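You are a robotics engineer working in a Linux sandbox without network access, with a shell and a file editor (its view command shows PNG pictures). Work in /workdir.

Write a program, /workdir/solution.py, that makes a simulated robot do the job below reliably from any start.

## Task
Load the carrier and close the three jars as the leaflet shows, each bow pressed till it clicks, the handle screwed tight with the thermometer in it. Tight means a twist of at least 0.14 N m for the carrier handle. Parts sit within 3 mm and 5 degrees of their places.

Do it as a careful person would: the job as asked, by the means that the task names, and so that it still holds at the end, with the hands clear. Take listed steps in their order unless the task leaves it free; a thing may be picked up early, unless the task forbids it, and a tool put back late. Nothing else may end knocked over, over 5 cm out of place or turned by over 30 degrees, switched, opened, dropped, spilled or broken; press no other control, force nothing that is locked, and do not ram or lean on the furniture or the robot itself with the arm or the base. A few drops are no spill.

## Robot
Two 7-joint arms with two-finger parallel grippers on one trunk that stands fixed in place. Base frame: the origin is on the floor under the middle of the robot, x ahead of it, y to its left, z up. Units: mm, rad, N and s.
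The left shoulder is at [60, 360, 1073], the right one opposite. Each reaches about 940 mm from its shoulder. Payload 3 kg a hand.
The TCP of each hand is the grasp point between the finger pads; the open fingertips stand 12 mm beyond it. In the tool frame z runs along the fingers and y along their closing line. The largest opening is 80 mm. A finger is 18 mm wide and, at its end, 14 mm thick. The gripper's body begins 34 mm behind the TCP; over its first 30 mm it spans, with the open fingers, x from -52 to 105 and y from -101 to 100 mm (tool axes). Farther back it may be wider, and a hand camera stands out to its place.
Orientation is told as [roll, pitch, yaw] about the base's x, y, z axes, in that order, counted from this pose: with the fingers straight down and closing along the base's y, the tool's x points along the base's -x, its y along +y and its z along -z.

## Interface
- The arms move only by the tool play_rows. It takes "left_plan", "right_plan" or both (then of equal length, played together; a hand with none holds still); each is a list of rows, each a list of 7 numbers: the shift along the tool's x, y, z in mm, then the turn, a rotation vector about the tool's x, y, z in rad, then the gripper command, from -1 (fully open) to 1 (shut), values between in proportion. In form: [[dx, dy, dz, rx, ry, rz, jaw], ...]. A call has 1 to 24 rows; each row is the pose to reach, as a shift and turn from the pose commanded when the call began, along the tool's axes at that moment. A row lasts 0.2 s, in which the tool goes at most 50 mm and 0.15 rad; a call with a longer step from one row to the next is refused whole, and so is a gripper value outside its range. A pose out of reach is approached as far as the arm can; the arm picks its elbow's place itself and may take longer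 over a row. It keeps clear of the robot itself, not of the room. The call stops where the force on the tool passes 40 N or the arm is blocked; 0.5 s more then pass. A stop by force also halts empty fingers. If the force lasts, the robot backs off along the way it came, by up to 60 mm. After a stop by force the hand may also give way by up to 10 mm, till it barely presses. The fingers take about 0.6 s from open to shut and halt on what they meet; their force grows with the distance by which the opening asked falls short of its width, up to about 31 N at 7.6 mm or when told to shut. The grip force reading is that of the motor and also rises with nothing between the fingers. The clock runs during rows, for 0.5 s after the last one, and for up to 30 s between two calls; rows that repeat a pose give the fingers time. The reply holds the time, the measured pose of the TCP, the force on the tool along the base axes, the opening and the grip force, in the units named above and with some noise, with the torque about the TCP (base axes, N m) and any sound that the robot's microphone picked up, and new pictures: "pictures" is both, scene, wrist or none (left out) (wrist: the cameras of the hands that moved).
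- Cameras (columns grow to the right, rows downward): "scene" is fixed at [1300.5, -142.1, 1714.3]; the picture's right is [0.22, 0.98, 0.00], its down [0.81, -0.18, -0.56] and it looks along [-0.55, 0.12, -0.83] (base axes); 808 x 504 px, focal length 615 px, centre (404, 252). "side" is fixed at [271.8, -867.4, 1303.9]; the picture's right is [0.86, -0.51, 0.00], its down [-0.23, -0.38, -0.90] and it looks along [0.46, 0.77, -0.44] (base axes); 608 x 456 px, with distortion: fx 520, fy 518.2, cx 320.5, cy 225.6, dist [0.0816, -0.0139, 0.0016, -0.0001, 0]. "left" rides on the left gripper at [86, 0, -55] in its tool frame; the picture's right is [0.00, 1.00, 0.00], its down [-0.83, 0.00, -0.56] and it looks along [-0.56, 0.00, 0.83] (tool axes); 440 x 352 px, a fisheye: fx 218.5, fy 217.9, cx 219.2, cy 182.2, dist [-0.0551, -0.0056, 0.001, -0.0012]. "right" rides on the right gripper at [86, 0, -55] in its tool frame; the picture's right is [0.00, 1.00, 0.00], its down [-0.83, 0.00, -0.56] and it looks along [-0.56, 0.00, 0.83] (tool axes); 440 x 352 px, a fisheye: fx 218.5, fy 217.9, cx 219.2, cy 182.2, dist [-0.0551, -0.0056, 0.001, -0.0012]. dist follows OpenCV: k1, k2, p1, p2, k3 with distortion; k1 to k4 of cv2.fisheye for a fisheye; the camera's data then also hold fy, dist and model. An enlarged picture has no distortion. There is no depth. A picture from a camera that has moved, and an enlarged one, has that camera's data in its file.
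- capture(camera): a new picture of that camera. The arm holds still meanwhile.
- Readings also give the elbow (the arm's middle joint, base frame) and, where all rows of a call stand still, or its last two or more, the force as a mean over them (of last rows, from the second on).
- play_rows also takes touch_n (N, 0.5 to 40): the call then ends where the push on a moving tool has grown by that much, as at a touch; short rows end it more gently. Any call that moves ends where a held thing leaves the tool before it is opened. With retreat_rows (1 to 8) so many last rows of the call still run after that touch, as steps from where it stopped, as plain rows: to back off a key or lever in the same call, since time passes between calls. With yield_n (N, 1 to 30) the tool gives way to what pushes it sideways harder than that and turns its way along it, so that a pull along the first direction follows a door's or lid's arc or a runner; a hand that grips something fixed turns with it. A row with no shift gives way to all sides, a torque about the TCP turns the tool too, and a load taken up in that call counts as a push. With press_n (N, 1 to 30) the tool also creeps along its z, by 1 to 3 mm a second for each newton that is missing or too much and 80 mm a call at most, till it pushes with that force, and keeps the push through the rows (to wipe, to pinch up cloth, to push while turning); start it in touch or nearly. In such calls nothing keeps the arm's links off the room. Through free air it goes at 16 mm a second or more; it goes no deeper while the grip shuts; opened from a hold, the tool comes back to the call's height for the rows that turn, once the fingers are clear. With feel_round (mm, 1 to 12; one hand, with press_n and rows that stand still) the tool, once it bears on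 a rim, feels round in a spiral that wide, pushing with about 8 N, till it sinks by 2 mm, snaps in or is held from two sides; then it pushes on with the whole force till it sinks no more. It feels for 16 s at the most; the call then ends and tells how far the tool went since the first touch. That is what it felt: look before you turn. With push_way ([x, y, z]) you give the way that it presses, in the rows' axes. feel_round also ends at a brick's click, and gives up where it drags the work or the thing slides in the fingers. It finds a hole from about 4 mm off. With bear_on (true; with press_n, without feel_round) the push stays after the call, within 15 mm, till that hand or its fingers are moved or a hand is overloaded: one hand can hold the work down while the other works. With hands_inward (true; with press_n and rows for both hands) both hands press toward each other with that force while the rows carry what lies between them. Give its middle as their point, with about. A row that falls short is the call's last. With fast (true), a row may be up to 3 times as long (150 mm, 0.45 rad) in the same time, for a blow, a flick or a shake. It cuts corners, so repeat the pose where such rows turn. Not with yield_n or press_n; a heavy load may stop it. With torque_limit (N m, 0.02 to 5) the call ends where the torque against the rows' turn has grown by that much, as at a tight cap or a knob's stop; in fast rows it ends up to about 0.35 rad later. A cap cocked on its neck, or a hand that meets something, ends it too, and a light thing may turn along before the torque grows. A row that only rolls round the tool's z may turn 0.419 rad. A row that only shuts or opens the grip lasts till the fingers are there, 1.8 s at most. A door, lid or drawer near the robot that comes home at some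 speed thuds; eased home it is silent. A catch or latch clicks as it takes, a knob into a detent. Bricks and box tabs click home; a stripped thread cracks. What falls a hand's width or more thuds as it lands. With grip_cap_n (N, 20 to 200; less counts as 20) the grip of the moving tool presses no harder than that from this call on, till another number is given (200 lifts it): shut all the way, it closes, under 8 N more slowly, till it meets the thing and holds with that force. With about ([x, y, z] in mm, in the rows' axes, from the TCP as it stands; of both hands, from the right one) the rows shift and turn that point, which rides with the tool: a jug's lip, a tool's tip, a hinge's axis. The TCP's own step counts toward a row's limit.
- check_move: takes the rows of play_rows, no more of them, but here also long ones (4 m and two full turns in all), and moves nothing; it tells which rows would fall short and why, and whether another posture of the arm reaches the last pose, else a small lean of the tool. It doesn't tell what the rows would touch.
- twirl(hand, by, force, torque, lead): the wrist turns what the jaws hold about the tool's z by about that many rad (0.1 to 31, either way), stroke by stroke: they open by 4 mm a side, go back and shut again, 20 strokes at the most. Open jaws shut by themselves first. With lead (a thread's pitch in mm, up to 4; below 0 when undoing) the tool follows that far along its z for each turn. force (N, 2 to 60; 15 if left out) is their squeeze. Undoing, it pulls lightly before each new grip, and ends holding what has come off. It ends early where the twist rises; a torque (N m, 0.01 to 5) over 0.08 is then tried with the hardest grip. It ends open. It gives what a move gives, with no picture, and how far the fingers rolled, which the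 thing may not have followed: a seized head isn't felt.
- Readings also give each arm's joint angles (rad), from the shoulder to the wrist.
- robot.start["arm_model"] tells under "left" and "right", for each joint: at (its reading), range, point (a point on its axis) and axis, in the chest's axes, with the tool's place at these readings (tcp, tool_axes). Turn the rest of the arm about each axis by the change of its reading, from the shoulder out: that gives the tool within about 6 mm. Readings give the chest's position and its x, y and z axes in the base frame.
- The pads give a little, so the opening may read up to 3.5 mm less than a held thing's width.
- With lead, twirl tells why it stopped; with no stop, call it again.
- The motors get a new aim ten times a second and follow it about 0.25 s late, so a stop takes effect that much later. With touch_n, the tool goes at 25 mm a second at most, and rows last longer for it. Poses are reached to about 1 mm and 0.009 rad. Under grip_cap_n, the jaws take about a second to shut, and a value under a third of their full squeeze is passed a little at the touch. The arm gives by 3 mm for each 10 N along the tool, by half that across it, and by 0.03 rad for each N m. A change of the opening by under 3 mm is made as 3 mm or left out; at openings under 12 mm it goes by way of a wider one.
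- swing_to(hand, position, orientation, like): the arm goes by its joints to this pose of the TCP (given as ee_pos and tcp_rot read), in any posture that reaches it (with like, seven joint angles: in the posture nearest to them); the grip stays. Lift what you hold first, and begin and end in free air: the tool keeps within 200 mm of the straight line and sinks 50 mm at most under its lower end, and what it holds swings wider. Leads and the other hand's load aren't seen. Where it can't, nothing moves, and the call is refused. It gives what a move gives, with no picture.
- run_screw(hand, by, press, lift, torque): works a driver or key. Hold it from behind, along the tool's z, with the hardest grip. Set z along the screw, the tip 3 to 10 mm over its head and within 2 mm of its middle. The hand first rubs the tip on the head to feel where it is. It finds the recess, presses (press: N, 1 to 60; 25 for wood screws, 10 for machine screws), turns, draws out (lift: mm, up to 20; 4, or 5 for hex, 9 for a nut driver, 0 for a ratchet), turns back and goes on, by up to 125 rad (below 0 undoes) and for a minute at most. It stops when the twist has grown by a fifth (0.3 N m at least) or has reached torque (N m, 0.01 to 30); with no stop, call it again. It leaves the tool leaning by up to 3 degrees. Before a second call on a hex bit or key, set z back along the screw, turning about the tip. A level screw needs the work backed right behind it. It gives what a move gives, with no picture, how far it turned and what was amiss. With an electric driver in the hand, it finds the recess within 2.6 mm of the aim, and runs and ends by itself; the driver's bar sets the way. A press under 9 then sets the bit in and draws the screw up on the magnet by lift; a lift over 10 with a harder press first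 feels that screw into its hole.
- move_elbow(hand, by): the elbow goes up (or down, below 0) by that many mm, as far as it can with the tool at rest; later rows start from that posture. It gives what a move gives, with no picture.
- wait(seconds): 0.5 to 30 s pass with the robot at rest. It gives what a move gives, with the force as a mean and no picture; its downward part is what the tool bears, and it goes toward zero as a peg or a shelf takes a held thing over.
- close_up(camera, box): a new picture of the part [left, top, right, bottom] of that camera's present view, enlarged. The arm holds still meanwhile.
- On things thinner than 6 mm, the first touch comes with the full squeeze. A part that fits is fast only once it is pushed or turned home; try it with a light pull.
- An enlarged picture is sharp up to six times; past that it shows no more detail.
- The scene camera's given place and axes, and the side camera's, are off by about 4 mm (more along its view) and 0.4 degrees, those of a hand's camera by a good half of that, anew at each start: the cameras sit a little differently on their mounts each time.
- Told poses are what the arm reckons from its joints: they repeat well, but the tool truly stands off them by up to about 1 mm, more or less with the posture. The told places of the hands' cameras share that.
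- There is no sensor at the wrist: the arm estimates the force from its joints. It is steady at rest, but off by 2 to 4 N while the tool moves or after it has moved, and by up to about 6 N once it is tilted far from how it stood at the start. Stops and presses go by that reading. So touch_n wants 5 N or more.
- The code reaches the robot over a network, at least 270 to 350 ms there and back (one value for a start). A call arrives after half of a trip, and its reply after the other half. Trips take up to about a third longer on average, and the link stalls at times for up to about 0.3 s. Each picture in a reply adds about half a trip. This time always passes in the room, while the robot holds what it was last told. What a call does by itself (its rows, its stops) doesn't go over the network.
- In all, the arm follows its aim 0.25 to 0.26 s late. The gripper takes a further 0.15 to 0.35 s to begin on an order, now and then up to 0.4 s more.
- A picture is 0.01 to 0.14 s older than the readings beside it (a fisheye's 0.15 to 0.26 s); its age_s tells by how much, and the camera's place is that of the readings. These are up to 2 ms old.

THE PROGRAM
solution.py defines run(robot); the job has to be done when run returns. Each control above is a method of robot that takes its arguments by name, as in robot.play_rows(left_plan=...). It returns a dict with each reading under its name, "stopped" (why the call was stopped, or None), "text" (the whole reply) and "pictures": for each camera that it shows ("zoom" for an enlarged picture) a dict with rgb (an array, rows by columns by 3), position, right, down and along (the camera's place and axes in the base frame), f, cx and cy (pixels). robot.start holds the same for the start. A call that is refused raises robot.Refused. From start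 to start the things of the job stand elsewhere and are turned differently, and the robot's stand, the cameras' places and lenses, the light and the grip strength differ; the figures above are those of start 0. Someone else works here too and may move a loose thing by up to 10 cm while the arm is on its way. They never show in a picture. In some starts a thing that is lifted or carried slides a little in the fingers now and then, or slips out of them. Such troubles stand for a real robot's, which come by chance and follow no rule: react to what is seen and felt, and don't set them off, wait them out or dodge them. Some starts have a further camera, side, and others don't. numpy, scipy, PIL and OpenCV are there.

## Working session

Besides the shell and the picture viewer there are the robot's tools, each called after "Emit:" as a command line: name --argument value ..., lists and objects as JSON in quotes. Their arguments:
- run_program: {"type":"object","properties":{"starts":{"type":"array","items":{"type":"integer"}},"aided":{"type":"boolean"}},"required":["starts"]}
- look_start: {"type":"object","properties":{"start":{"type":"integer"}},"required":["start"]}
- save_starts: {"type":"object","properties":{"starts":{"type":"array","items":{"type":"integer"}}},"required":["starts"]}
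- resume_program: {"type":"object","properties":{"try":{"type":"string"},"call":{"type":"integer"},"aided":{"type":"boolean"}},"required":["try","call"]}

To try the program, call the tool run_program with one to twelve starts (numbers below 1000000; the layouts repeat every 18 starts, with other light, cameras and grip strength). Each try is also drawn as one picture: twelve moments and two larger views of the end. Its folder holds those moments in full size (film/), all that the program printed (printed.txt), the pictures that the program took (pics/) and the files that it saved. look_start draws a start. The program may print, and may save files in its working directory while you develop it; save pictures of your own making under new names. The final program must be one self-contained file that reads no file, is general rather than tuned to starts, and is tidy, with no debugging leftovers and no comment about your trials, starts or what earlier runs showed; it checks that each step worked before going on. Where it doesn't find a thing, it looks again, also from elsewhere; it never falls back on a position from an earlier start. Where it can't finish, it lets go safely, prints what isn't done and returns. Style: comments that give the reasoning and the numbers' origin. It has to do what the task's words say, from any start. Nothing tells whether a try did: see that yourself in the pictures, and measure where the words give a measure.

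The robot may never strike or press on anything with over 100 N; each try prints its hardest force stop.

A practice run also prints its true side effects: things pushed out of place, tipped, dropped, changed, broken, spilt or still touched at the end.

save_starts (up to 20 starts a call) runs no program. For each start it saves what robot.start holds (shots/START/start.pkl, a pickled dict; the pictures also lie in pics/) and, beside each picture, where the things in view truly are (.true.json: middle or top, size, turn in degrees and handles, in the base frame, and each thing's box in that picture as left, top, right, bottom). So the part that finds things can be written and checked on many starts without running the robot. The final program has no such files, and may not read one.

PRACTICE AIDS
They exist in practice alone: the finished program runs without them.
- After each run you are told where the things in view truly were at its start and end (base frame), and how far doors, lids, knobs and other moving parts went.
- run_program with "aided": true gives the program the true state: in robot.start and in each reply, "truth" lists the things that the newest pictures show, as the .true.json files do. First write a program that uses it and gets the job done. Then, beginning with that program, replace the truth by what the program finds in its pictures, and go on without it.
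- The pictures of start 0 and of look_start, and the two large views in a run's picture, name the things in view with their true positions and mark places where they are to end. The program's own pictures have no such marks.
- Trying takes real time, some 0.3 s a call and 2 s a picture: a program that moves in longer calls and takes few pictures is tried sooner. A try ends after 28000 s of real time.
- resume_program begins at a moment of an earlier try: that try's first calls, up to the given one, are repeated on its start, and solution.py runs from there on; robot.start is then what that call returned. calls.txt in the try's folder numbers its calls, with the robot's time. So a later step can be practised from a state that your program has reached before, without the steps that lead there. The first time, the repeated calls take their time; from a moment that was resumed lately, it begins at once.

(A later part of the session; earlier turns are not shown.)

```bash
cd /workdir && sed -n 325,366p runs/018_start10/log.txt | cut -c1-200; echo ......; sed -n 514,528p runs/018_start10/log.txt | cut -c1-200; cat runs/018_start10/printed.txt
```

```text
  GOT bow@[591.0, 317.0, 746.0] left role=1 spot=[0.0, 0.0, -11.0] lean=0 w=62.7 in tool [-0.9, 0.0, 7.8]
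hand_over left
    c252 t=481 l 16  p=[599.8, 179.8, 877.2] r=[0.0, -45.0, -90.0] F=[1.6, -2.5, -1.8] Tz=0.01 w=62.7  
    c253 t=482 r 1  p=[401.0, -450.5, 998.4] r=[0.0, 0.0, 90.0] F=[1.3, -1.0, -0.7] Tz=-0.07 w=31.9  
    c254 t=486 r 16  p=[599.6, 112.5, 932.1] r=[-0.0, -45.0, 90.0] F=[-1.3, -1.0, -1.8] Tz=0.05 w=31.9  
sight_held right bow@[600.0, 170.0, 877.0]
  v067 bow loose=[1.5, 3.0, 3.0, 2.5, 1.5, 1.5] m=0.83/202 at=[601.3, 173.0, 876.4] d=[1.6, 3.4, -0.1] rot=[0.4, -0.5, -0.4] 2.3s
    c256 t=490 r 1  p=[601.8, 140.0, 907.0] r=[-1.0, -45.0, 90.0] F=[-2.3, 0.1, -2.2] Tz=-0.09 w=31.9  
    c257 t=491 r 1  p=[601.4, 140.3, 906.5] r=[-1.0, -45.0, 90.0] F=[-1.1, -0.8, -1.9] Tz=0.02 w=31.9  
    c258 t=492 r 1  p=[601.4, 140.3, 907.5] r=[-1.0, -45.0, 90.0] F=[-1.3, -0.6, -1.4] Tz=0.02 w=31.9  
    c259 t=493 r 1  p=[600.1, 140.9, 907.5] r=[-1.0, -45.0, 90.0] F=[-1.5, -0.2, -1.4] Tz=0.04 w=31.9  
    c260 t=495 r 7 {'touch_n': 8} p=[600.7, 158.9, 890.6] r=[-1.0, -45.0, 90.0] F=[-2.7, -2.3, -2.4] Tz=-0.09 w=31.9  
    c261 t=497 r 1  p=[600.4, 158.5, 890.4] r=[-1.0, -46.0, 91.0] F=[-3.2, -1.2, -1.7] Tz=0.05 w=15.1  
    c262 t=498 l 1  p=[599.4, 180.3, 876.9] r=[0.0, -45.0, -90.0] F=[2.5, -1.7, 0.5] Tz=-0.05 w=79.6  
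    c263 t=500 l 2  p=[599.2, 222.3, 919.6] r=[0.0, -45.0, -90.0] F=[3.2, -3.0, 0.5] Tz=-0.02 w=79.6  
    c264 t=502 l 8  p=[399.5, 450.6, 999.3] r=[0.0, -0.0, -90.0] F=[1.7, -4.1, 1.1] Tz=0.04 w=79.6  
put_on right bow
    c265 t=505 r 9  p=[670.1, -47.1, 889.4] r=[0.0, -1.0, 75.0] F=[-1.3, -0.1, -0.8] Tz=0.0 w=15.1  
  v068 carrier loose=[3.0, 3.0, 0.7, 0.0, 0.0, 2.0] m=0.95/148 at=[683.7, 9.9, 752.1] d=[-0.3, 3.2, -0.3] rot=[0.0, 0.0, 0.0] 0.1s
sight_held right bow@[670.0, -47.0, 869.0]
  v069 bow loose=[0.5, 2.0, 2.0, 2.5, 1.5, 1.5] m=0.76/152 at=[671.3, -46.8, 869.4] d=[1.1, -0.1, 0.6] rot=[-0.5, -0.9, -1.0] 1.0s
    c268 t=508 r 1  p=[668.5, -44.7, 889.4] r=[1.0, -1.0, 76.0] F=[-1.8, -0.1, -0.8] Tz=-0.03 w=15.1  
    c269 t=509 r 2 {'touch_n': 8} p=[668.7, -44.8, 877.4] r=[1.0, -0.0, 76.0] F=[-1.4, 0.1, 0.3] Tz=0.08 w=15.1  
    c270 t=510 r 1  p=[669.0, -44.5, 873.3] r=[1.0, -0.0, 76.0] F=[-1.0, 0.1, 0.0] Tz=-0.02 w=15.1  
    c271 t=511 r 1  p=[668.9, -44.5, 873.2] r=[1.0, -0.0, 76.0] F=[-1.0, 0.2, 0.0] Tz=-0.02 w=15.1  
    c272 t=512 r 1  p=[668.9, -44.5, 873.2] r=[1.0, -0.0, 76.0] F=[-1.0, 0.0, -0.1] Tz=-0.03 w=15.1  
    c273 t=513 r 1  p=[668.0, -45.1, 873.1] r=[1.0, -0.0, 76.0] F=[-0.5, 0.4, 0.4] Tz=-0.07 w=15.1  
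press_bow right 
    c274 t=517 r 15 {'touch_n': 6} p=[668.2, -44.1, 845.4] r=[1.0, -1.0, 76.0] F=[-2.3, 0.2, 3.5] Tz=0.03 w=15.1  
    c275 t=518 r 1  p=[668.4, -43.9, 845.4] r=[1.0, -1.0, 76.0] F=[-2.5, -1.0, 5.1] Tz=0.02 w=15.1  
    c276 t=519 r 1  p=[668.2, -43.7, 845.2] r=[1.0, -1.0, 76.0] F=[-2.5, -1.1, 8.1] Tz=0.02 w=15.1  
    c277 t=520 r 1  p=[669.3, -43.7, 845.0] r=[1.0, -1.0, 76.0] F=[-1.3, -1.0, 9.9] Tz=0.04 w=15.1  
    c278 t=521 r 1  p=[669.6, -43.5, 844.9] r=[1.0, -1.0, 76.0] F=[-2.7, -1.7, 13.1] Tz=0.05 w=15.1  
    c279 t=522 r 1  p=[669.5, -43.5, 844.9] r=[1.0, -1.0, 76.0] F=[-1.6, -1.2, 14.4] Tz=0.04 w=15.1  
    c280 t=523 r 1  p=[669.6, -43.3, 844.8] r=[1.0, -1.0, 76.0] F=[-2.5, -2.0, 18.4] Tz=0.04 w=15.1  
    c281 t=524 r 1  p=[669.4, -43.2, 843.9] r=[1.0, -1.0, 76.0] F=[-4.4, -1.6, 18.3] Tz=-0.02 w=15.1  heard: snap
    c282 t=525 r 1  p=[667.7, -44.0, 844.2] r=[1.0, -1.0, 76.0] F=[0.7, -0.1, 0.5] Tz=-0.12 w=15.1  
    c283 t=527 r 1  p=[667.6, -44.0, 843.9] r=[1.0, -0.0, 76.0] F=[-0.7, 0.8, -1.3] Tz=-0.09 w=32.1  
    c284 t=528 r 3  p=[667.8, -45.1, 903.3] r=[1.0, -0.0, 76.0] F=[-0.2, -0.2, -0.8] Tz=0.0 w=32.1  
check right bow@[669.0, -44.0, 824.0] carrier@[684.0, 10.0, 752.0] 
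  v070 bow loose=[1.5, 1.5, 1.0, 1.0, 1.0, 2.0] m=0.90/178 at=[669.1, -43.7, 823.8] d=[0.0, 0.5, -0.5] rot=[0.2, -0.1, 0.9] 0.3s
pick bow@[714.0, 509.0, 746.0],bow@[589.0, 461.0, 747.0]
......
TROUBLE in press_bow after c400: the right arm fell short
stand_down 
recover 
    c401 t=697 r 2  p=[737.5, 24.0, 865.9] r=[-0.0, -1.0, 75.0] F=[0.1, 0.0, -1.0] Tz=-0.03 w=15.1  
TROUBLE in recover after c401: the right arm fell short
put_aside right
    c402 t=698 r 1  p=[737.5, 24.0, 878.6] r=[-0.0, -1.0, 75.0] F=[-1.1, 1.3, 0.0] Tz=0.04 w=15.1  
    c403 t=703 r 20  p=[686.2, -411.2, 881.0] r=[-0.0, -1.0, 75.0] F=[-1.7, -0.3, -1.3] Tz=0.01 w=15.1  
    c404 t=706 r 4  p=[681.4, -460.3, 866.6] r=[-0.0, -1.0, 75.0] F=[0.5, -2.1, -1.0] Tz=-0.01 w=15.1  
    c405 t=710 r 8 {'touch_n': 8} p=[677.8, -460.0, 792.4] r=[-0.0, -1.0, 75.0] F=[-0.5, -0.5, -1.3] Tz=0.06 w=15.1  
    c406 t=712 r 6 {'touch_n': 6} p=[678.0, -460.4, 781.1] r=[-0.0, -1.0, 75.0] F=[-0.7, 1.0, -1.4] Tz=0.13 w=15.1  
    c407 t=714 r 1  p=[677.9, -460.4, 781.1] r=[-0.0, -1.0, 75.0] F=[-0.8, 1.2, -1.4] Tz=0.13 w=32.2  
    c408 t=715 r 2  p=[678.0, -459.9, 841.7] r=[-0.0, -1.0, 75.0] F=[1.1, -1.1, -1.1] Tz=-0.03 w=32.2  
    c409 t=718 r 9  p=[398.9, -450.4, 1000.5] r=[-0.0, -0.0, 90.0] F=[0.6, 0.1, 0.3] Tz=-0.03 w=32.2  
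END [409, 83]
again: the right arm fell short
again: the right arm fell short
again: the right arm fell short
again: the right arm fell short
again: the right arm fell short
again: the right arm fell short
again: the right arm fell short
again: the right arm fell short
stopped: a step fails again and again
while letting go: the right arm fell short
not done: bow, bow, handle, thermometer
```

```bash
cd /workdir && grep -v "^    c" runs/018_start5/log.txt | cut -c1-170 | head -230
```

```text
explore 
find_parts ,,,,,,, carrier
  things leaflet@[1063.0, 70.0, 860.0] carrier@[763.0, 49.0, 748.0]
calibrate right
  v009 carrier loose=[5.0, 5.0, 4.0, 1.0, 1.0, 3.0] m=0.96/485 at=[764.6, 47.3, 751.7] d=[2.0, -1.3, 3.7] rot=[-0.3, -0.1, -0.2] 4.7s
  v010 carrier loose=[5.0, 5.0, 4.0, 1.0, 1.0, 3.0] m=0.83/486 at=[764.1, 48.5, 751.8] d=[1.5, -0.1, 3.8] rot=[-0.0, -0.2, -0.2] 4.7s
  v011 carrier loose=[5.0, 5.0, 4.0, 1.0, 1.0, 3.0] m=0.92/495 at=[763.3, 48.4, 751.6] d=[0.7, -0.2, 3.6] rot=[0.0, 0.0, -0.2] 4.3s
  lens [0.3, -0.3, -0.5] [-0.04, 0.1, 0.16]
calibrate left
  v012 carrier loose=[5.0, 5.0, 4.0, 1.0, 1.0, 3.0] m=0.96/490 at=[762.9, 46.7, 748.2] d=[-0.9, -1.1, -3.8] rot=[-0.3, 0.1, 0.1] 4.1s
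  v013 carrier loose=[5.0, 5.0, 4.0, 1.0, 1.0, 3.0] m=0.96/485 at=[761.5, 46.6, 748.7] d=[-2.3, -1.2, -3.3] rot=[-0.1, 0.2, 0.1] 4.2s
  v014 carrier loose=[5.0, 5.0, 4.0, 1.0, 1.0, 3.0] m=0.95/492 at=[762.1, 47.3, 748.4] d=[-1.7, -0.5, -3.6] rot=[0.1, -0.0, 0.2] 4.2s
  lens [-0.2, 1.4, -3.3] [0.07, 0.1, 0.11]
find_parts ,,,,,,, 
  things leaflet@[1063.0, 70.0, 860.0] carrier@[762.0, 47.0, 752.0] board@[757.0, -204.0, 765.0] ring@[755.0, -149.0, 760.0] ring@[665.0, -151.0, 759.0] ring@[846.0, -145
fetch_carrier 
pick carrier@[762.0, 47.0, 752.0] 
  v015 carrier loose=[3.0, 3.0, 0.7, 0.0, 0.0, 2.0] m=0.87/490 at=[762.1, 47.1, 751.7] d=[0.1, -0.1, -0.3] rot=[-0.0, -0.0, -0.1] 0.1s
  v016 carrier loose=[2.0, 2.0, 0.7, 0.0, 0.0, 2.0] m=0.83/268 at=[762.1, 47.5, 752.0] d=[-0.1, 0.4, 0.3] rot=[-0.0, -0.0, -0.0] 0.1s
  GOT carrier@[762.0, 48.0, 752.0] left role=2 spot=[-26.8, 71.5, 16.0] lean=0 w=4.5 in tool [-0.4, 0.0, 8.6]
  v017 carrier loose=[3.0, 3.0, 0.7, 0.0, 0.0, 2.0] m=0.97/461 at=[690.3, 17.0, 752.0] d=[-0.8, -2.2, -0.0] rot=[-0.0, 0.0, 0.7] 0.1s
  lane [[762.0, 47.0, 740.0], [690.0, 20.0, 740.0]]
fetch_carrier 
  lane None
pick jar@[787.0, 261.0, 779.0],jar@[690.0, 235.0, 778.0],jar@[575.0, 163.0, 780.0]
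  v018 jar loose=[4.0, 4.0, 0.5, 0.0, 0.0, 0.0] m=0.89/270 at=[575.2, 162.4, 778.6] d=[0.6, -0.5, 0.1] rot=[-0.0, 0.0, -0.0] 0.1s
  v019 jar loose=[2.0, 2.0, 0.5, 0.0, 0.0, 0.0] m=0.71/191 at=[575.2, 162.6, 778.5] d=[-0.1, 0.3, -0.1] rot=[-0.0, 0.0, -0.0] 0.1s
  GOT jar@[575.0, 163.0, 778.0] left role=0 spot=[0.0, 0.0, 50.0] lean=0 w=57.0 in tool [0.3, -0.0, 7.7]
put_on left jar
  v020 carrier loose=[3.0, 3.0, 0.7, 0.0, 0.0, 2.0] m=0.95/406 at=[689.9, 17.0, 751.7] d=[-0.3, -0.0, -0.2] rot=[-0.0, 0.0, 0.0] 0.1s
sight_held left jar@[638.0, 1.0, 866.0]
  v021 jar loose=[2.0, 0.5, 2.0, 1.5, 2.5, 0.0] m=0.72/180 at=[637.0, -0.7, 866.2] d=[-0.7, -1.3, -0.1] rot=[0.2, -0.1, 0.0] 0.1s
  v021 jar loose=[5.0, 1.3, 5.0, 3.8, 6.3, 0.0] m=0.46/188 at=[635.6, 3.8, 866.7] d=[-2.0, 3.1, 0.4] rot=[3.7, 1.2, 0.0] 0.4s
insert left  
check left jar@[637.0, 1.0, 783.0] carrier@[690.0, 17.0, 752.0] 
  v022 jar loose=[1.5, 1.5, 1.0, 1.0, 1.0, 0.0] m=0.87/264 at=[636.8, 0.2, 783.5] d=[0.4, -0.3, 0.3] rot=[0.1, 0.1, 0.0] 0.1s
pick jar@[787.0, 261.0, 779.0],jar@[690.0, 235.0, 778.0]
  v023 jar loose=[4.0, 4.0, 0.5, 0.0, 0.0, 0.0] m=0.91/270 at=[689.1, 233.9, 778.5] d=[-0.6, -0.8, -0.0] rot=[-0.0, 0.0, -0.0] 0.1s
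  v024 jar loose=[2.0, 2.0, 0.5, 0.0, 0.0, 0.0] m=0.83/190 at=[689.2, 234.4, 778.3] d=[0.1, 0.6, -0.2] rot=[-0.0, 0.0, -0.0] 0.1s
  GOT jar@[689.0, 234.0, 778.0] left role=0 spot=[0.0, 0.0, 50.0] lean=0 w=58.2 in tool [0.2, -0.0, 7.5]
put_on left jar
  v025 carrier loose=[3.0, 3.0, 0.7, 0.0, 0.0, 2.0] m=0.78/363 at=[690.3, 16.7, 752.0] d=[0.4, -0.3, 0.3] rot=[-0.0, 0.0, 2.3] 0.1s
sight_held left jar@[730.0, -21.0, 866.0]
  v026 jar loose=[2.0, 0.5, 2.0, 1.5, 2.5, 0.0] m=0.74/184 at=[729.4, -21.2, 866.2] d=[-1.0, 0.0, 0.2] rot=[0.2, -0.3, -0.0] 0.1s
  v026 jar loose=[5.0, 1.3, 5.0, 3.8, 6.3, 0.0] m=0.74/184 at=[729.3, -21.2, 866.2] d=[-1.1, 0.0, 0.3] rot=[0.2, -0.2, -0.0] 0.3s
insert left  
check left jar@[733.0, -20.0, 783.0] carrier@[690.0, 17.0, 752.0] 
  v027 jar loose=[1.5, 1.5, 1.0, 1.0, 1.0, 0.0] m=0.83/263 at=[732.5, -20.2, 783.3] d=[-0.4, -0.6, -0.2] rot=[-0.0, 0.1, 0.0] 0.1s
pick jar@[787.0, 261.0, 779.0]
  v028 jar loose=[4.0, 4.0, 0.5, 0.0, 0.0, 0.0] m=0.87/270 at=[788.3, 260.1, 778.4] d=[0.8, -0.5, -0.1] rot=[-0.0, 0.0, 0.0] 0.1s
  v029 jar loose=[2.0, 2.0, 0.5, 0.0, 0.0, 0.0] m=0.00/191 at=[788.9, 261.1, 778.4] d=[0.7, 1.0, -0.0] rot=[-0.0, 0.0, 0.0] 0.1s
TROUBLE in pick after c93: the jar isn't between the fingers
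recover 
pick jar@[788.0, 260.0, 778.0]
  v030 jar loose=[4.0, 4.0, 0.5, 0.0, 0.0, 0.0] m=0.03/264 at=[799.3, 269.1, 778.6] d=[11.1, 9.0, 0.1] rot=[-0.0, 0.0, -0.0] 0.1s
  v030 jar loose=[4.0, 4.0, 4.0, 6.0, 6.0, 0.0] m=0.03/260 at=[797.9, 263.8, 786.4] d=[9.6, 3.7, 7.9] rot=[-2.7, 7.0, -0.0] 0.7s
lose jar@[788.0, 260.0, 779.0]
find_parts  jar
  things leaflet@[1063.0, 70.0, 860.0] carrier@[690.0, 17.0, 752.0] board@[757.0, -204.0, 765.0] ring@[755.0, -149.0, 760.0] ring@[665.0, -151.0, 759.0] ring@[846.0, -145
pick jar@[708.0, 204.0, 780.0]
  v032 jar loose=[4.0, 4.0, 0.5, 0.0, 0.0, 0.0] m=0.87/270 at=[707.3, 203.5, 778.5] d=[-0.6, -0.1, -0.0] rot=[-0.0, 0.0, -0.0] 0.1s
  v033 jar loose=[2.0, 2.0, 0.5, 0.0, 0.0, 0.0] m=0.74/184 at=[707.0, 203.6, 778.3] d=[-0.3, 0.1, -0.2] rot=[-0.0, 0.0, -0.0] 0.1s
  GOT jar@[707.0, 204.0, 778.0] left role=0 spot=[0.0, 0.0, 50.0] lean=0 w=58.0 in tool [-0.3, -0.0, 6.8]
put_on left jar
  v034 carrier loose=[3.0, 3.0, 0.7, 0.0, 0.0, 2.0] m=0.99/215 at=[690.3, 17.3, 752.1] d=[-0.0, 0.6, 0.1] rot=[-0.0, 0.0, -2.1] 0.1s
sight_held left jar@[701.0, 72.0, 866.0]
  v035 jar loose=[2.0, 0.5, 2.0, 1.5, 2.5, 0.0] m=0.71/175 at=[699.9, 70.7, 866.4] d=[-0.8, -0.9, 0.1] rot=[-0.3, -0.0, 0.0] 0.1s
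  v035 jar loose=[5.0, 1.3, 5.0, 3.8, 6.3, 0.0] m=0.70/176 at=[699.8, 70.6, 866.5] d=[-0.8, -1.0, 0.2] rot=[-0.3, -0.1, 0.0] 0.4s
insert left  
check left jar@[703.0, 72.0, 784.0] carrier@[690.0, 17.0, 752.0] 
  v036 jar loose=[1.5, 1.5, 1.0, 1.0, 1.0, 0.0] m=0.86/264 at=[702.7, 71.6, 783.3] d=[0.1, -0.4, -0.3] rot=[-0.0, 0.1, -0.0] 0.1s
pick ring@[755.0, -149.0, 760.0],ring@[665.0, -151.0, 759.0],ring@[846.0, -145.0, 761.0]
  v037 ring loose=[4.0, 4.0, 0.7, 0.0, 0.0, 0.0] m=0.96/228 at=[665.1, -151.7, 758.9] d=[-0.3, -0.6, -0.1] rot=[-0.0, -0.0, 0.0] 0.1s
  v038 ring loose=[2.0, 2.0, 0.7, 0.0, 0.0, 0.0] m=0.97/183 at=[664.9, -151.3, 759.2] d=[-0.2, 0.4, 0.2] rot=[-0.0, -0.0, 0.0] 0.1s
  GOT ring@[664.0, -151.0, 759.0] right role=0 spot=[0.0, 26.0, 1.5] lean=0 w=6.0 in tool [0.3, 0.0, 10.8]
put_on right ring
  v039 carrier loose=[3.0, 3.0, 0.7, 0.0, 0.0, 2.0] m=0.96/189 at=[691.8, 17.1, 752.1] d=[1.5, -0.2, -0.0] rot=[-0.0, -0.0, -0.2] 0.1s
sight_held right ring@[636.0, 1.0, 843.0]
  v040 ring loose=[2.0, 0.5, 2.0, 1.5, 2.5, 0.0] m=0.82/170 at=[636.1, -0.0, 842.5] d=[-0.3, -0.6, -0.2] rot=[-0.0, -0.2, -0.0] 0.3s
check right ring@[639.0, 1.0, 823.0] carrier@[692.0, 17.0, 752.0] 
  v041 ring loose=[1.5, 1.5, 1.0, 1.0, 1.0, 0.0] m=0.94/97 at=[638.8, 0.9, 814.0] d=[0.5, 0.2, -0.1] rot=[-0.2, -0.0, 0.0] 0.1s
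pick ring@[755.0, -149.0, 760.0],ring@[846.0, -145.0, 761.0]
  v042 ring loose=[4.0, 4.0, 0.7, 0.0, 0.0, 0.0] m=0.96/230 at=[754.6, -148.4, 759.1] d=[-0.8, 0.4, 0.1] rot=[-0.0, -0.0, -0.0] 0.1s
  v043 ring loose=[2.0, 2.0, 0.7, 0.0, 0.0, 0.0] m=0.92/181 at=[754.7, -148.0, 759.1] d=[0.0, 0.4, -0.1] rot=[-0.0, -0.0, -0.0] 0.1s
  GOT ring@[755.0, -148.0, 759.0] right role=0 spot=[0.0, 26.0, 1.5] lean=0 w=6.0 in tool [-0.3, 0.0, 10.5]
put_on right ring
  v044 carrier loose=[3.0, 3.0, 0.7, 0.0, 0.0, 2.0] m=0.79/218 at=[692.1, 17.7, 752.2] d=[0.3, 0.6, 0.1] rot=[-0.0, -0.0, -0.1] 0.1s
sight_held right ring@[733.0, -21.0, 842.0]
  v045 ring loose=[2.0, 0.5, 2.0, 1.5, 2.5, 0.0] m=0.81/161 at=[732.8, -22.0, 842.7] d=[-0.5, -0.9, 0.5] rot=[0.1, -0.6, -0.0] 0.3s
check right ring@[733.0, -20.0, 824.0] carrier@[692.0, 18.0, 752.0] 
  v046 ring loose=[1.5, 1.5, 1.0, 1.0, 1.0, 0.0] m=0.86/100 at=[733.7, -20.4, 814.1] d=[0.5, 0.0, -0.1] rot=[-0.2, -0.0, -0.0] 0.1s
pick ring@[846.0, -145.0, 761.0]
  v047 ring loose=[4.0, 4.0, 0.7, 0.0, 0.0, 0.0] m=0.95/229 at=[844.6, -145.4, 758.6] d=[-1.1, -0.6, -0.4] rot=[-0.0, 0.0, 0.0] 0.1s
  v048 ring loose=[2.0, 2.0, 0.7, 0.0, 0.0, 0.0] m=0.89/178 at=[844.6, -144.7, 758.9] d=[-0.0, 0.7, 0.3] rot=[-0.0, -0.0, 0.0] 0.1s
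  GOT ring@[844.0, -145.0, 759.0] right role=0 spot=[0.0, 26.0, 1.5] lean=0 w=6.0 in tool [-2.0, 0.0, 10.9]
put_on right ring
  v049 carrier loose=[3.0, 3.0, 0.7, 0.0, 0.0, 2.0] m=0.92/248 at=[691.7, 17.2, 752.2] d=[-0.4, -0.5, 0.1] rot=[-0.0, -0.0, 0.1] 0.2s
sight_held right ring@[705.0, 71.0, 843.0]
  v050 ring loose=[2.0, 0.5, 2.0, 1.5, 2.5, 0.0] m=0.87/165 at=[704.5, 68.6, 842.3] d=[-0.3, -2.6, -0.5] rot=[0.3, -0.3, 0.0] 0.3s
check right ring@[704.0, 72.0, 823.0] carrier@[692.0, 17.0, 752.0] 
  v051 ring loose=[1.5, 1.5, 1.0, 1.0, 1.0, 0.0] m=0.99/100 at=[704.0, 71.9, 814.4] d=[-0.1, 0.1, 0.1] rot=[-0.1, -0.0, 0.0] 0.1s
pick lid@[884.0, 289.0, 746.0],lid@[682.0, 337.0, 747.0],lid@[604.0, 489.0, 748.0]
  v052 lid loose=[4.0, 4.0, 0.5, 0.0, 0.0, 0.0] m=0.77/367 at=[604.8, 487.8, 747.4] d=[0.7, -0.7, 0.4] rot=[-0.0, 0.0, -0.0] 0.1s
  v053 lid loose=[2.0, 2.0, 0.5, 0.0, 0.0, 0.0] m=0.80/367 at=[604.8, 488.0, 747.6] d=[0.0, 0.2, 0.2] rot=[-0.0, 0.0, -0.0] 0.1s
  GOT lid@[605.0, 488.0, 748.0] left role=0 spot=[0.0, 0.0, 4.0] lean=0 w=56.0 in tool [0.1, 0.0, 10.1]
put_on left lid
  v054 carrier loose=[3.0, 3.0, 0.7, 0.0, 0.0, 2.0] m=0.98/263 at=[690.5, 17.6, 751.8] d=[-1.2, 0.4, -0.5] rot=[-0.0, 0.0, 0.2] 0.1s
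sight_held left lid@[639.0, 0.0, 848.0]
  v055 lid loose=[2.0, 0.5, 2.0, 1.5, 2.5, 0.0] m=0.75/335 at=[638.4, 0.3, 848.0] d=[-1.0, -0.0, 0.1] rot=[0.0, 0.1, 0.0] 0.1s
insert left  
check left lid@[637.0, 1.0, 822.0] carrier@[691.0, 18.0, 752.0] 
  v056 lid loose=[1.5, 1.5, 1.0, 1.0, 1.0, 0.0] m=0.86/307 at=[637.4, 0.7, 822.5] d=[0.3, -0.2, 0.8] rot=[0.0, -0.0, 0.0] 0.1s
pick lid@[884.0, 289.0, 746.0],lid@[682.0, 337.0, 747.0]
  v057 lid loose=[4.0, 4.0, 0.5, 0.0, 0.0, 0.0] m=0.80/367 at=[681.5, 338.1, 747.1] d=[-0.4, 0.6, 0.1] rot=[0.0, 0.0, -0.0] 0.1s
  v058 lid loose=[2.0, 2.0, 0.5, 0.0, 0.0, 0.0] m=0.80/367 at=[681.9, 337.7, 747.6] d=[0.4, -0.3, 0.5] rot=[-0.0, 0.0, 0.0] 0.1s
  GOT lid@[681.0, 338.0, 748.0] left role=0 spot=[0.0, 0.0, 4.0] lean=0 w=55.5 in tool [-0.4, 0.0, 9.4]
put_on left lid
  v059 carrier loose=[3.0, 3.0, 0.7, 0.0, 0.0, 2.0] m=0.89/218 at=[690.2, 17.2, 752.2] d=[-0.3, -0.4, 0.4] rot=[-0.0, 0.0, -0.2] 0.1s
sight_held left lid@[732.0, -20.0, 848.0]
  v060 lid loose=[2.0, 0.5, 2.0, 1.5, 2.5, 0.0] m=0.68/335 at=[730.2, -19.8, 848.7] d=[-1.4, 0.0, 0.6] rot=[-0.1, 0.4, 0.0] 0.1s
  v060 lid loose=[5.0, 1.3, 5.0, 3.8, 6.3, 0.0] m=0.67/335 at=[730.0, -19.9, 848.7] d=[-1.5, -0.0, 0.6] rot=[-0.1, 0.4, 0.0] 0.4s
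insert left  
check left lid@[731.0, -21.0, 823.0] carrier@[690.0, 17.0, 752.0] 
  v061 lid loose=[1.5, 1.5, 1.0, 1.0, 1.0, 0.0] m=0.83/302 at=[731.6, -20.8, 822.2] d=[0.4, 0.1, 0.0] rot=[0.0, 0.1, -0.0] 0.1s
pick lid@[884.0, 289.0, 746.0]
  v062 lid loose=[4.0, 4.0, 0.5, 0.0, 0.0, 0.0] m=0.88/367 at=[883.4, 291.0, 747.4] d=[-0.4, 2.4, 0.4] rot=[-0.0, -0.0, 0.0] 0.1s
  v063 lid loose=[2.0, 2.0, 0.5, 0.0, 0.0, 0.0] m=0.71/367 at=[883.6, 291.4, 747.5] d=[0.2, 0.4, 0.1] rot=[-0.0, 0.0, -0.0] 0.1s
  GOT lid@[884.0, 291.0, 748.0] left role=2 spot=[0.0, 0.0, 4.0] lean=20 w=55.2 in tool [6.3, -0.0, 9.7]
put_aside left
pick lid@[780.0, 239.0, 748.0]
  v064 lid loose=[4.0, 4.0, 0.5, 0.0, 0.0, 0.0] m=0.84/367 at=[778.9, 237.6, 747.4] d=[-1.1, -1.8, 0.4] rot=[-0.0, -0.0, 0.0] 0.1s
  v065 lid loose=[2.0, 2.0, 0.5, 0.0, 0.0, 0.0] m=0.78/367 at=[778.9, 238.0, 747.7] d=[0.0, 0.5, 0.3] rot=[-0.0, 0.0, 0.0] 0.1s
  GOT lid@[779.0, 238.0, 748.0] left role=0 spot=[0.0, 0.0, 4.0] lean=0 w=56.0 in tool [1.0, 0.0, 9.7]
put_on left lid
  v066 carrier loose=[3.0, 3.0, 0.7, 0.0, 0.0, 2.0] m=0.98/201 at=[690.3, 17.6, 752.1] d=[0.1, 0.4, -0.1] rot=[-0.0, 0.0, 0.2] 0.1s
sight_held left lid@[703.0, 72.0, 848.0]
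  v067 lid loose=[2.0, 0.5, 2.0, 1.5, 2.5, 0.0] m=0.59/335 at=[702.3, 70.7, 848.4] d=[-0.9, -1.2, 0.3] rot=[0.4, 0.1, 0.0] 0.1s
  v067 lid loose=[5.0, 1.3, 5.0, 3.8, 6.3, 0.0] m=0.59/336 at=[702.1, 70.6, 848.4] d=[-1.1, -1.2, 0.3] rot=[0.6, 0.0, 0.0] 0.4s
insert left  
check left lid@[703.0, 72.0, 823.0] carrier@[690.0, 18.0, 752.0] 
  v068 lid loose=[1.5, 1.5, 1.0, 1.0, 1.0, 0.0] m=0.78/299 at=[702.9, 71.9, 822.3] d=[0.4, -0.3, 0.2] rot=[0.1, 0.0, -0.0] 0.1s
pick bow@[739.0, 470.0, 745.0],bow@[589.0, 383.0, 745.0],bow@[822.0, 397.0, 748.0]
  v069 bow loose=[4.0, 0.5, 4.0, 0.0, 4.0, 0.0] m=0.96/288 at=[590.8, 383.8, 745.9] d=[2.0, 0.9, -0.6] rot=[-0.0, 0.0, -0.6] 0.2s
  v070 bow loose=[2.0, 0.5, 2.0, 0.0, 2.0, 0.0] m=0.91/289 at=[590.8, 383.5, 746.2] d=[0.1, -0.3, 0.3] rot=[-0.0, 0.0, 0.1] 0.1s
  GOT bow@[591.0, 384.0, 746.0] left role=1 spot=[0.0, 0.0, -11.0] lean=0 w=62.5 in tool [0.4, 0.0, 8.2]
hand_over left
sight_held right bow@[601.0, 189.0, 876.0]
  v071 bow loose=[1.5, 3.0, 3.0, 2.5, 1.5, 1.5] m=0.88/234 at=[601.3, 191.0, 874.5] d=[0.8, 1.6, -1.6] rot=[0.1, 0.3, 0.0] 2.3s
put_on right bow
  v072 carrier loose=[3.0, 3.0, 0.7, 0.0, 0.0, 2.0] m=0.95/173 at=[692.0, 17.6, 752.3] d=[1.8, 0.0, 0.2] rot=[-0.0, -0.0, -0.2] 0.1s
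sight_held right bow@[637.0, 1.0, 869.0]
  v073 bow loose=[0.5, 2.0, 2.0, 2.5, 1.5, 1.5] m=0.82/146 at=[637.3, 0.7, 869.2] d=[0.5, -0.4, 0.4] rot=[-0.3, -0.1, -0.3] 1.0s
press_bow right 
check right bow@[639.0, 1.0, 824.0] carrier@[692.0, 18.0, 752.0] 
  v074 bow loose=[1.5, 1.5, 1.0, 1.0, 1.0, 2.0] m=0.93/166 at=[638.5, 0.6, 823.8] d=[-0.1, -0.5, -0.8] rot=[-0.1, -0.2, 0.4] 0.3s
pick bow@[739.0, 470.0, 745.0],bow@[822.0, 397.0, 748.0]
  v075 bow loose=[4.0, 0.5, 4.0, 0.0, 4.0, 0.0] m=0.93/289 at=[737.9, 469.0, 745.9] d=[-0.7, -1.2, -0.6] rot=[-0.0, -0.0, 0.1] 0.2s
  v076 bow loose=[2.0, 0.5, 2.0, 0.0, 2.0, 0.0] m=0.92/288 at=[738.6, 469.1, 745.8] d=[0.7, 0.1, -0.1] rot=[-0.0, 0.0, 0.2] 0.1s
  GOT bow@[739.0, 469.0, 746.0] left role=1 spot=[0.0, 0.0, -11.0] lean=0 w=63.0 in tool [-0.5, -0.0, 8.2]
hand_over left
sight_held right bow@[600.0, 189.0, 876.0]
  v077 bow loose=[1.5, 3.0, 3.0, 2.5, 1.5, 1.5] m=0.85/240 at=[600.8, 188.9, 876.2] d=[0.9, -0.2, -0.1] rot=[0.1, 0.9, 0.7] 2.3s
put_on right bow
  v078 carrier loose=[3.0, 3.0, 0.7, 0.0, 0.0, 2.0] m=0.94/264 at=[692.1, 18.0, 752.5] d=[0.1, 0.3, 0.2] rot=[-0.0, -0.0, -0.1] 0.1s
sight_held right bow@[732.0, -21.0, 869.0]
  v079 bow loose=[0.5, 2.0, 2.0, 2.5, 1.5, 1.5] m=0.89/146 at=[732.9, -21.5, 869.6] d=[0.5, -0.3, 0.4] rot=[-0.2, -0.2, -0.1] 1.0s
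press_bow right 
check right bow@[733.0, -20.0, 825.0] carrier@[692.0, 18.0, 752.0] 
  v080 bow loose=[1.5, 1.5, 1.0, 1.0, 1.0, 2.0] m=0.95/151 at=[733.4, -21.0, 824.0] d=[0.3, -0.8, -0.7] rot=[-0.0, -0.3, 0.3] 0.3s
pick bow@[822.0, 397.0, 748.0]
  v081 bow loose=[4.0, 0.5, 4.0, 0.0, 4.0, 0.0] m=0.95/288 at=[820.6, 398.1, 745.9] d=[-1.0, 1.5, -0.6] rot=[-0.0, 0.0, -0.5] 0.2s
  v082 bow loose=[2.0, 0.5, 2.0, 0.0, 2.0, 0.0] m=0.90/289 at=[820.2, 398.3, 746.1] d=[-0.4, 0.2, 0.2] rot=[-0.0, 0.0, -0.1] 0.1s
  GOT bow@[820.0, 399.0, 746.0] left role=1 spot=[0.0, 0.0, -11.0] lean=0 w=62.8 in tool [-0.1, 0.0, 7.2]
hand_over left
sight_held right bow@[600.0, 191.0, 875.0]
  v083 bow loose=[1.5, 3.0, 3.0, 2.5, 1.5, 1.5] m=0.88/237 at=[600.1, 191.6, 873.3] d=[0.3, 0.5, -1.3] rot=[-0.0, -0.4, -0.4] 2.2s
put_on right bow
  v084 carrier loose=[3.0, 3.0, 0.7, 0.0, 0.0, 2.0] m=0.99/264 at=[691.9, 17.7, 752.6] d=[-0.3, -0.2, 0.1] rot=[-0.0, -0.0, 0.2] 0.1s
sight_held right bow@[704.0, 73.0, 870.0]
  v085 bow loose=[0.5, 2.0, 2.0, 2.5, 1.5, 1.5] m=0.85/150 at=[705.0, 72.3, 869.6] d=[0.9, -0.5, -0.1] rot=[-0.5, -0.2, -0.4] 1.0s
press_bow right 
check right bow@[704.0, 72.0, 824.0] carrier@[692.0, 18.0, 753.0] 
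  v086 bow loose=[1.5, 1.5, 1.0, 1.0, 1.0, 2.0] m=0.94/178 at=[704.0, 72.1, 824.2] d=[-0.2, -0.3, -0.6] rot=[-0.1, -0.3, 0.5] 0.3s
pick handle@[601.0, -374.0, 759.0]
  v087 handle loose=[4.0, 1.5, 4.0, 3.0, 3.0, 0.0] m=0.69/242 at=[599.8, -372.3, 757.1] d=[-1.6, 2.1, -1.8] rot=[-0.0, -0.0, -0.0] 0.5s
  v087 handle loose=[4.0, 4.0, 4.0, 6.0, 6.0, 0.0] m=0.67/243 at=[599.8, -372.2, 755.9] d=[-1.6, 2.1, -2.9] rot=[0.7, 0.8, 0.1] 1.3s
  v088 handle loose=[2.0, 1.5, 2.0, 2.0, 2.0, 0.0] m=0.82/181 at=[599.9, -372.2, 756.3] d=[0.1, 0.0, -0.7] rot=[-0.4, -0.5, -0.0] 0.4s
  GOT handle@[600.0, -372.0, 756.0] right role=1 spot=[0.0, 0.0, 70.0] lean=2 w=15.0 in tool [-0.4, -0.0, 5.0]
hand_over right
sight_held left handle@[600.0, 200.0, 884.0]
  v089 handle loose=[1.5, 3.0, 3.0, 2.5, 1.5, 0.0] m=0.70/180 at=[599.0, 201.0, 884.2] d=[-0.7, 1.0, 0.2] rot=[-1.1, -0.1, 0.1] 0.4s
  v089 handle loose=[3.8, 7.5, 7.5, 6.3, 3.8, 0.0] m=0.59/180 at=[599.2, 199.1, 883.6] d=[-0.5, -0.8, -0.4] rot=[-0.7, -0.0, 0.0] 1.2s
put_on left handle
  v090 carrier loose=[3.0, 3.0, 0.7, 0.0, 0.0, 2.0] m=0.94/234 at=[690.4, 16.8, 752.4] d=[-1.4, -0.9, -0.2] rot=[-0.0, 0.0, 0.0] 0.2s
sight_held left handle@[693.0, 17.0, 903.0]
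  v091 handle loose=[2.0, 0.5, 2.0, 1.5, 2.5, 0.0] m=0.71/210 at=[691.2, 17.5, 904.2] d=[-1.4, -0.0, 0.7] rot=[-0.0, 0.2, -0.0] 0.4s
  v091 handle loose=[5.0, 1.3, 5.0, 3.8, 6.3, 0.0] m=0.75/209 at=[691.0, 17.8, 904.6] d=[-1.5, 0.3, 1.1] rot=[-0.1, 0.0, 0.0] 0.7s
insert left  
screw left carrier@[690.0, 17.0, 752.0] 
  v092 carrier loose=[3.0, 3.0, 0.7, 0.0, 0.0, 2.0] m=0.98/208 at=[690.7, 16.9, 752.2] d=[0.2, 0.1, -0.3] rot=[0.0, 0.0, -0.1] 0.2s
check left handle@[691.0, 16.0, 818.0] carrier@[691.0, 17.0, 752.0] 
  v093 handle loose=[1.5, 1.5, 1.0, 1.0, 1.0, 0.0] m=0.73/188 at=[689.8, 17.0, 818.7] d=[-0.9, 0.1, 0.5] rot=[0.0, 0.2, 0.0] 0.2s
  v093 handle loose=[4.0, 4.0, 4.0, 6.0, 6.0, 0.0] m=0.75/189 at=[689.8, 17.3, 819.3] d=[-0.9, 0.4, 1.1] rot=[-0.1, 0.2, -0.0] 1.3s
pick thermometer@[771.0, -407.0, 759.0]
  v094 thermometer loose=[4.0, 1.5, 4.0, 4.0, 4.0, 0.0] m=0.81/154 at=[771.2, -407.6, 760.2] d=[-0.0, -0.7, 1.2] rot=[3.2, 1.0, 0.4] 0.6s
  v095 thermometer loose=[2.0, 1.5, 2.0, 2.0, 2.0, 0.0] m=0.64/76 at=[770.3, -406.8, 760.5] d=[-0.9, 0.8, 0.4] rot=[0.5, 0.2, -0.4] 0.3s
  GOT thermometer@[771.0, -406.0, 761.0] right role=1 spot=[0.0, 0.0, 48.0] lean=0 w=4.5 in tool [-0.3, 0.0, 3.8]
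hand_over right
sight_held left thermometer@[599.0, 199.0, 870.0]
  v096 thermometer loose=[1.5, 3.0, 3.0, 2.5, 1.5, 0.0] m=0.85/119 at=[598.1, 196.5, 870.0] d=[-1.1, -2.4, -0.3] rot=[0.4, -0.5, 0.5] 0.4s
put_on left thermometer
  v097 carrier loose=[3.0, 3.0, 0.7, 0.0, 0.0, 2.0] m=0.80/191 at=[689.3, 16.7, 751.8] d=[-1.4, -0.2, -0.4] rot=[0.0, -0.0, -2.2] 0.2s
sight_held left thermometer@[690.0, 17.0, 946.0]
  v098 thermometer loose=[2.0, 0.5, 2.0, 1.5, 2.5, 0.0] m=0.84/129 at=[689.8, 15.4, 948.7] d=[-0.7, -1.6, 2.2] rot=[-1.8, -0.5, 0.0] 0.3s
insert left  
check left thermometer@[690.0, 17.0, 856.0] carrier@[689.0, 17.0, 752.0] 
  v099 thermometer loose=[1.5, 1.5, 1.0, 1.0, 1.0, 0.0] m=0.95/105 at=[689.3, 16.9, 855.3] d=[-0.1, 0.3, 0.0] rot=[-0.1, -0.0, -0.0] 0.1s
stand_down 
recover 
END [448, 99]
```

View /workdir/runs/018_start5/film.png

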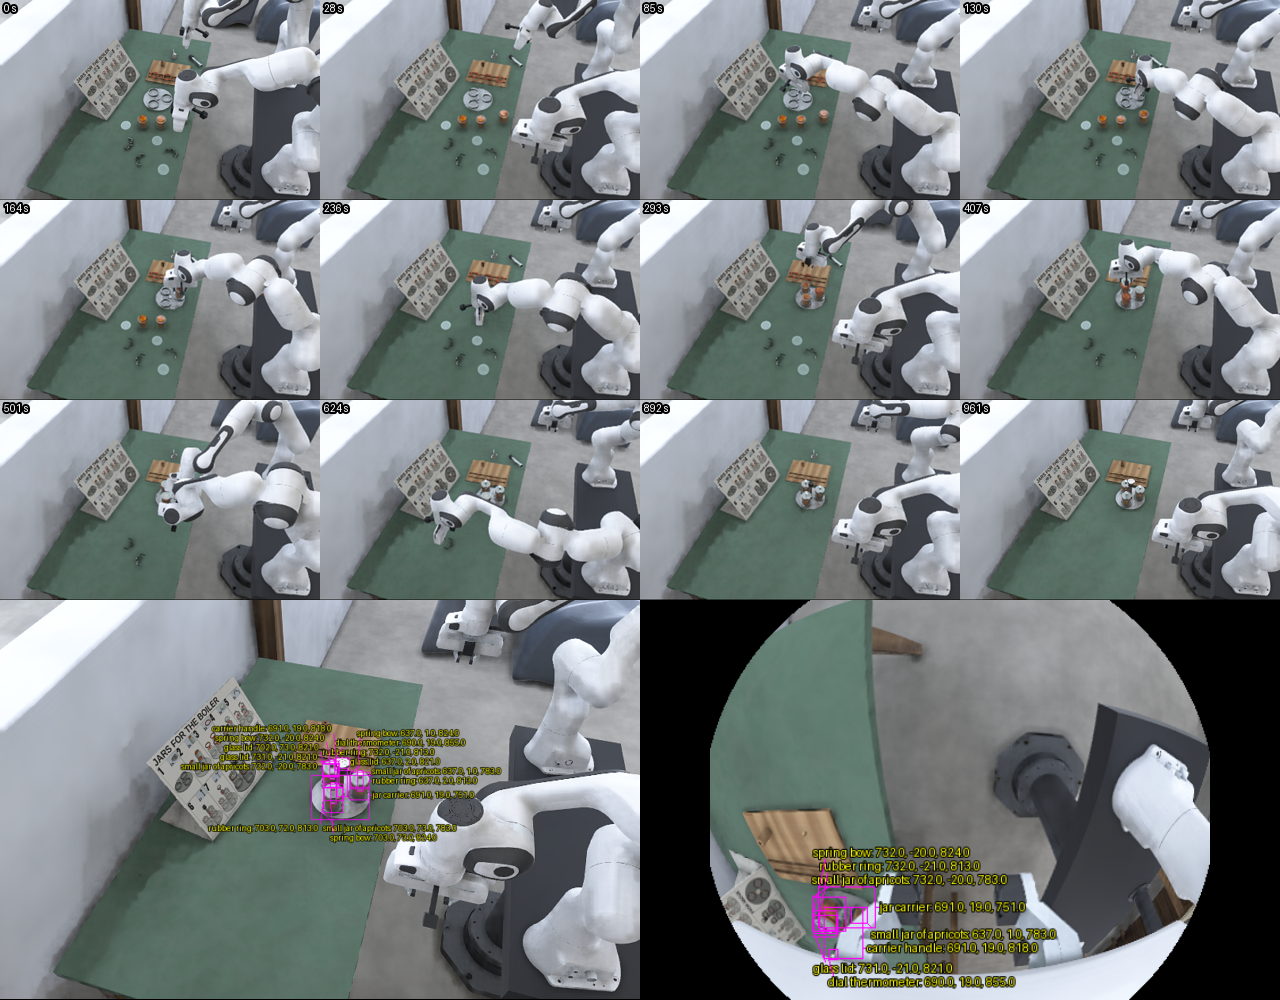

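```bash
cd /workdir && ls; ls runs | head -40; ls /tmp/*.png | head -40; grep -n "screw left" runs/018_start5/log.txt; sed -n '/^put_on left handle/,/^pick thermo/p' runs/018_start5/log.txt | cut -c1-330; sed -n '/^put_on left thermometer/,$p' runs/018_start5/log.txt | cut -c1-200
```

```text
__pycache__
dev
pics
runs
shots
solution.py
src
start0
tools
002_start2
003_start0
004_start14
005_start14
006_start14
007_start14
008_start14
009_start14
010_start14
011_start14
012_start3
013_start3
014_start3
015_start0
015_start1
016_start0
016_start1
016_start2
016_start3
018_start10
018_start5
/tmp/a.png
/tmp/b.png
/tmp/h_jar.png
/tmp/h_lid.png
/tmp/m.png
/tmp/m0.png
/tmp/m1.png
/tmp/m2.png
510:screw left carrier@[690.0, 17.0, 752.0] 
put_on left handle
    c394 t=735 l 16  p=[692.8, 17.6, 961.0] r=[-0.0, 0.0, -72.0] F=[0.9, 1.8, 0.1] Tz=0.11 w=31.5  
  v090 carrier loose=[3.0, 3.0, 0.7, 0.0, 0.0, 2.0] m=0.94/234 at=[690.4, 16.8, 752.4] d=[-1.4, -0.9, -0.2] rot=[-0.0, 0.0, 0.0] 0.2s
sight_held left handle@[693.0, 17.0, 903.0]
  v091 handle loose=[2.0, 0.5, 2.0, 1.5, 2.5, 0.0] m=0.71/210 at=[691.2, 17.5, 904.2] d=[-1.4, -0.0, 0.7] rot=[-0.0, 0.2, -0.0] 0.4s
  v091 handle loose=[5.0, 1.3, 5.0, 3.8, 6.3, 0.0] m=0.75/209 at=[691.0, 17.8, 904.6] d=[-1.5, 0.3, 1.1] rot=[-0.1, 0.0, 0.0] 0.7s
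    c397 t=738 l 1  p=[691.6, 17.2, 960.9] r=[0.0, 0.0, -72.0] F=[0.9, 0.6, 0.5] Tz=-0.07 w=31.5  
    c398 t=742 l 7 {'touch_n': 8} p=[691.6, 16.2, 893.2] r=[0.0, 0.0, -72.0] F=[1.2, 0.4, 1.1] Tz=0.25 w=31.5  
    c399 t=743 l 1  p=[691.6, 16.0, 889.6] r=[0.0, 0.0, -72.0] F=[0.2, 0.8, 0.8] Tz=0.36 w=31.5  
    c400 t=744 l 1  p=[691.4, 17.6, 889.6] r=[0.0, 0.0, -72.0] F=[1.2, -0.5, 0.9] Tz=0.34 w=31.5  
    c401 t=745 l 1  p=[691.6, 16.6, 889.0] r=[0.0, 0.0, -72.0] F=[1.1, 0.1, 1.3] Tz=0.29 w=31.5  
insert left  
    c402 t=747 l 7 {'touch_n': 6} p=[691.4, 17.3, 881.2] r=[0.0, -0.0, -72.0] F=[-0.1, 3.8, 4.6] Tz=0.31 w=31.5 STOP stopped in row 6 (left hand): the force on the tool changed by as much as was asked; the commanded pose now li 
screw left carrier@[690.0, 17.0, 752.0] 
    c403 t=792 l twirl {'hand': 'left', 'by': 12, 'force': 25, 'torque': 0.2, 'lead': 1.25} p=[691.5, 18.2, 879.9] r=[1.0, 0.0, 140.0] F=[1.1, 1.5, 0.2] Tz=0.07 w=48.8  fingers rolled: 12.008 | strokes: 5
    c404 t=845 l twirl {'hand': 'left', 'by': 12, 'force': 25, 'torque': 0.2, 'lead': 1.25} p=[691.9, 19.1, 878.0] r=[1.0, -0.0, 172.0] F=[-1.7, 2.8, 1.2] Tz=0.04 w=48.8  fingers rolled: 12.008 | strokes: 5
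    c405 t=871 l twirl {'hand': 'left', 'by': 12, 'force': 25, 'torque': 0.2, 'lead': 1.25} p=[691.8, 18.7, 877.9] r=[-0.0, -0.0, -80.0] F=[0.5, 1.3, -0.7] Tz=0.1 w=49.2 STOP the twist at the wrist rose to the torque asked for fingers rolled: 1.065 | strokes: 3
    c406 t=872 l 1  p=[691.8, 18.7, 877.9] r=[-0.0, -0.0, -80.0] F=[0.5, 1.3, -0.7] Tz=0.1 w=49.2  
    c407 t=874 l 3  p=[692.3, 18.3, 917.9] r=[-0.0, -0.0, -80.0] F=[1.2, -0.6, 0.2] Tz=-0.07 w=49.2  
  v092 carrier loose=[3.0, 3.0, 0.7, 0.0, 0.0, 2.0] m=0.98/208 at=[690.7, 16.9, 752.2] d=[0.2, 0.1, -0.3] rot=[0.0, 0.0, -0.1] 0.2s
    c409 t=876 l 3  p=[690.2, 16.8, 904.0] r=[-0.0, -0.0, -73.0] F=[1.4, 1.1, 1.2] Tz=0.16 w=49.2  
    c410 t=878 l 6 {'touch_n': 8} p=[690.7, 17.0, 875.8] r=[-0.0, -0.0, -73.0] F=[0.4, 2.0, 0.6] Tz=0.06 w=49.2  
    c411 t=880 l 1  p=[691.0, 17.3, 876.0] r=[0.0, -0.0, -73.0] F=[1.4, 2.1, 0.7] Tz=0.07 w=31.0  
    c412 t=883 l 20 {'press_n': 15, 'torque_limit': 0.5} p=[690.7, 16.0, 875.5] r=[-0.0, -0.0, -90.0] F=[1.2, 2.7, 2.0] Tz=-0.05 w=30.2 STOP stopped in row 12 (left hand): the torque grew by the amount asked; the commanded pose is now the measured one 
    c413 t=884 l 1  p=[690.7, 16.0, 875.5] r=[-0.0, -0.0, -90.0] F=[1.3, 2.5, 1.6] Tz=0.01 w=50.2  
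    c414 t=886 l 3  p=[691.4, 16.0, 934.9] r=[-0.0, -0.0, -90.0] F=[0.1, -0.4, 0.0] Tz=-0.01 w=50.2  
check left handle@[691.0, 16.0, 818.0] carrier@[691.0, 17.0, 752.0] 
  v093 handle loose=[1.5, 1.5, 1.0, 1.0, 1.0, 0.0] m=0.73/188 at=[689.8, 17.0, 818.7] d=[-0.9, 0.1, 0.5] rot=[0.0, 0.2, 0.0] 0.2s
  v093 handle loose=[4.0, 4.0, 4.0, 6.0, 6.0, 0.0] m=0.75/189 at=[689.8, 17.3, 819.3] d=[-0.9, 0.4, 1.1] rot=[-0.1, 0.2, -0.0] 1.3s
pick thermometer@[771.0, -407.0, 759.0]
put_on left thermometer
    c437 t=939 l 14  p=[690.8, 16.3, 985.0] r=[0.0, -0.0, -73.0] F=[0.4, 2.0, 1.2] Tz=-0.04 w=41.0  
  v097 carrier loose=[3.0, 3.0, 0.7, 0.0, 0.0, 2.0] m=0.80/191 at=[689.3, 16.7, 751.8] d=[-1.4, -0.2, -0.4] rot=[0.0, -0.0, -2.2] 0.2s
sight_held left thermometer@[690.0, 17.0, 946.0]
  v098 thermometer loose=[2.0, 0.5, 2.0, 1.5, 2.5, 0.0] m=0.84/129 at=[689.8, 15.4, 948.7] d=[-0.7, -1.6, 2.2] rot=[-1.8, -0.5, 0.0] 0.3s
    c440 t=942 l 1  p=[691.0, 16.2, 985.7] r=[0.0, 1.0, -75.0] F=[1.4, 1.6, -0.4] Tz=-0.03 w=41.0  
    c441 t=943 l 2 {'touch_n': 8} p=[690.7, 16.4, 969.3] r=[0.0, 1.0, -75.0] F=[1.0, 1.7, 3.6] Tz=0.24 w=41.0  
    c442 t=944 l 1  p=[690.9, 16.2, 965.7] r=[0.0, 1.0, -75.0] F=[0.5, 3.3, 1.9] Tz=0.2 w=41.0  
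insert left  
    c443 t=949 l 20 {'touch_n': 6} p=[691.0, 16.1, 926.0] r=[0.0, 1.0, -75.0] F=[0.9, 0.3, -0.4] Tz=0.15 w=41.0  
    c444 t=954 l 20 {'touch_n': 6} p=[690.6, 16.5, 891.9] r=[1.0, 1.0, -75.0] F=[-0.1, 2.8, 1.8] Tz=0.17 w=41.0 STOP stopped in row 20 (left hand): the force on the tool changed by as much as was aske
    c445 t=955 l 1  p=[690.6, 16.5, 891.8] r=[1.0, 1.0, -75.0] F=[0.1, 2.7, 1.4] Tz=0.16 w=60.0  
    c446 t=956 l 3  p=[690.4, 16.5, 951.1] r=[1.0, 1.0, -75.0] F=[1.9, -0.9, 0.3] Tz=0.16 w=60.0  
check left thermometer@[690.0, 17.0, 856.0] carrier@[689.0, 17.0, 752.0] 
  v099 thermometer loose=[1.5, 1.5, 1.0, 1.0, 1.0, 0.0] m=0.95/105 at=[689.3, 16.9, 855.3] d=[-0.1, 0.3, 0.0] rot=[-0.1, -0.0, -0.0] 0.1s
stand_down 
recover 
    c448 t=961 l 14  p=[399.1, 449.6, 1001.0] r=[-0.0, 0.0, -90.0] F=[2.7, 1.1, -0.5] Tz=-0.09 w=60.0  
END [448, 99]
```

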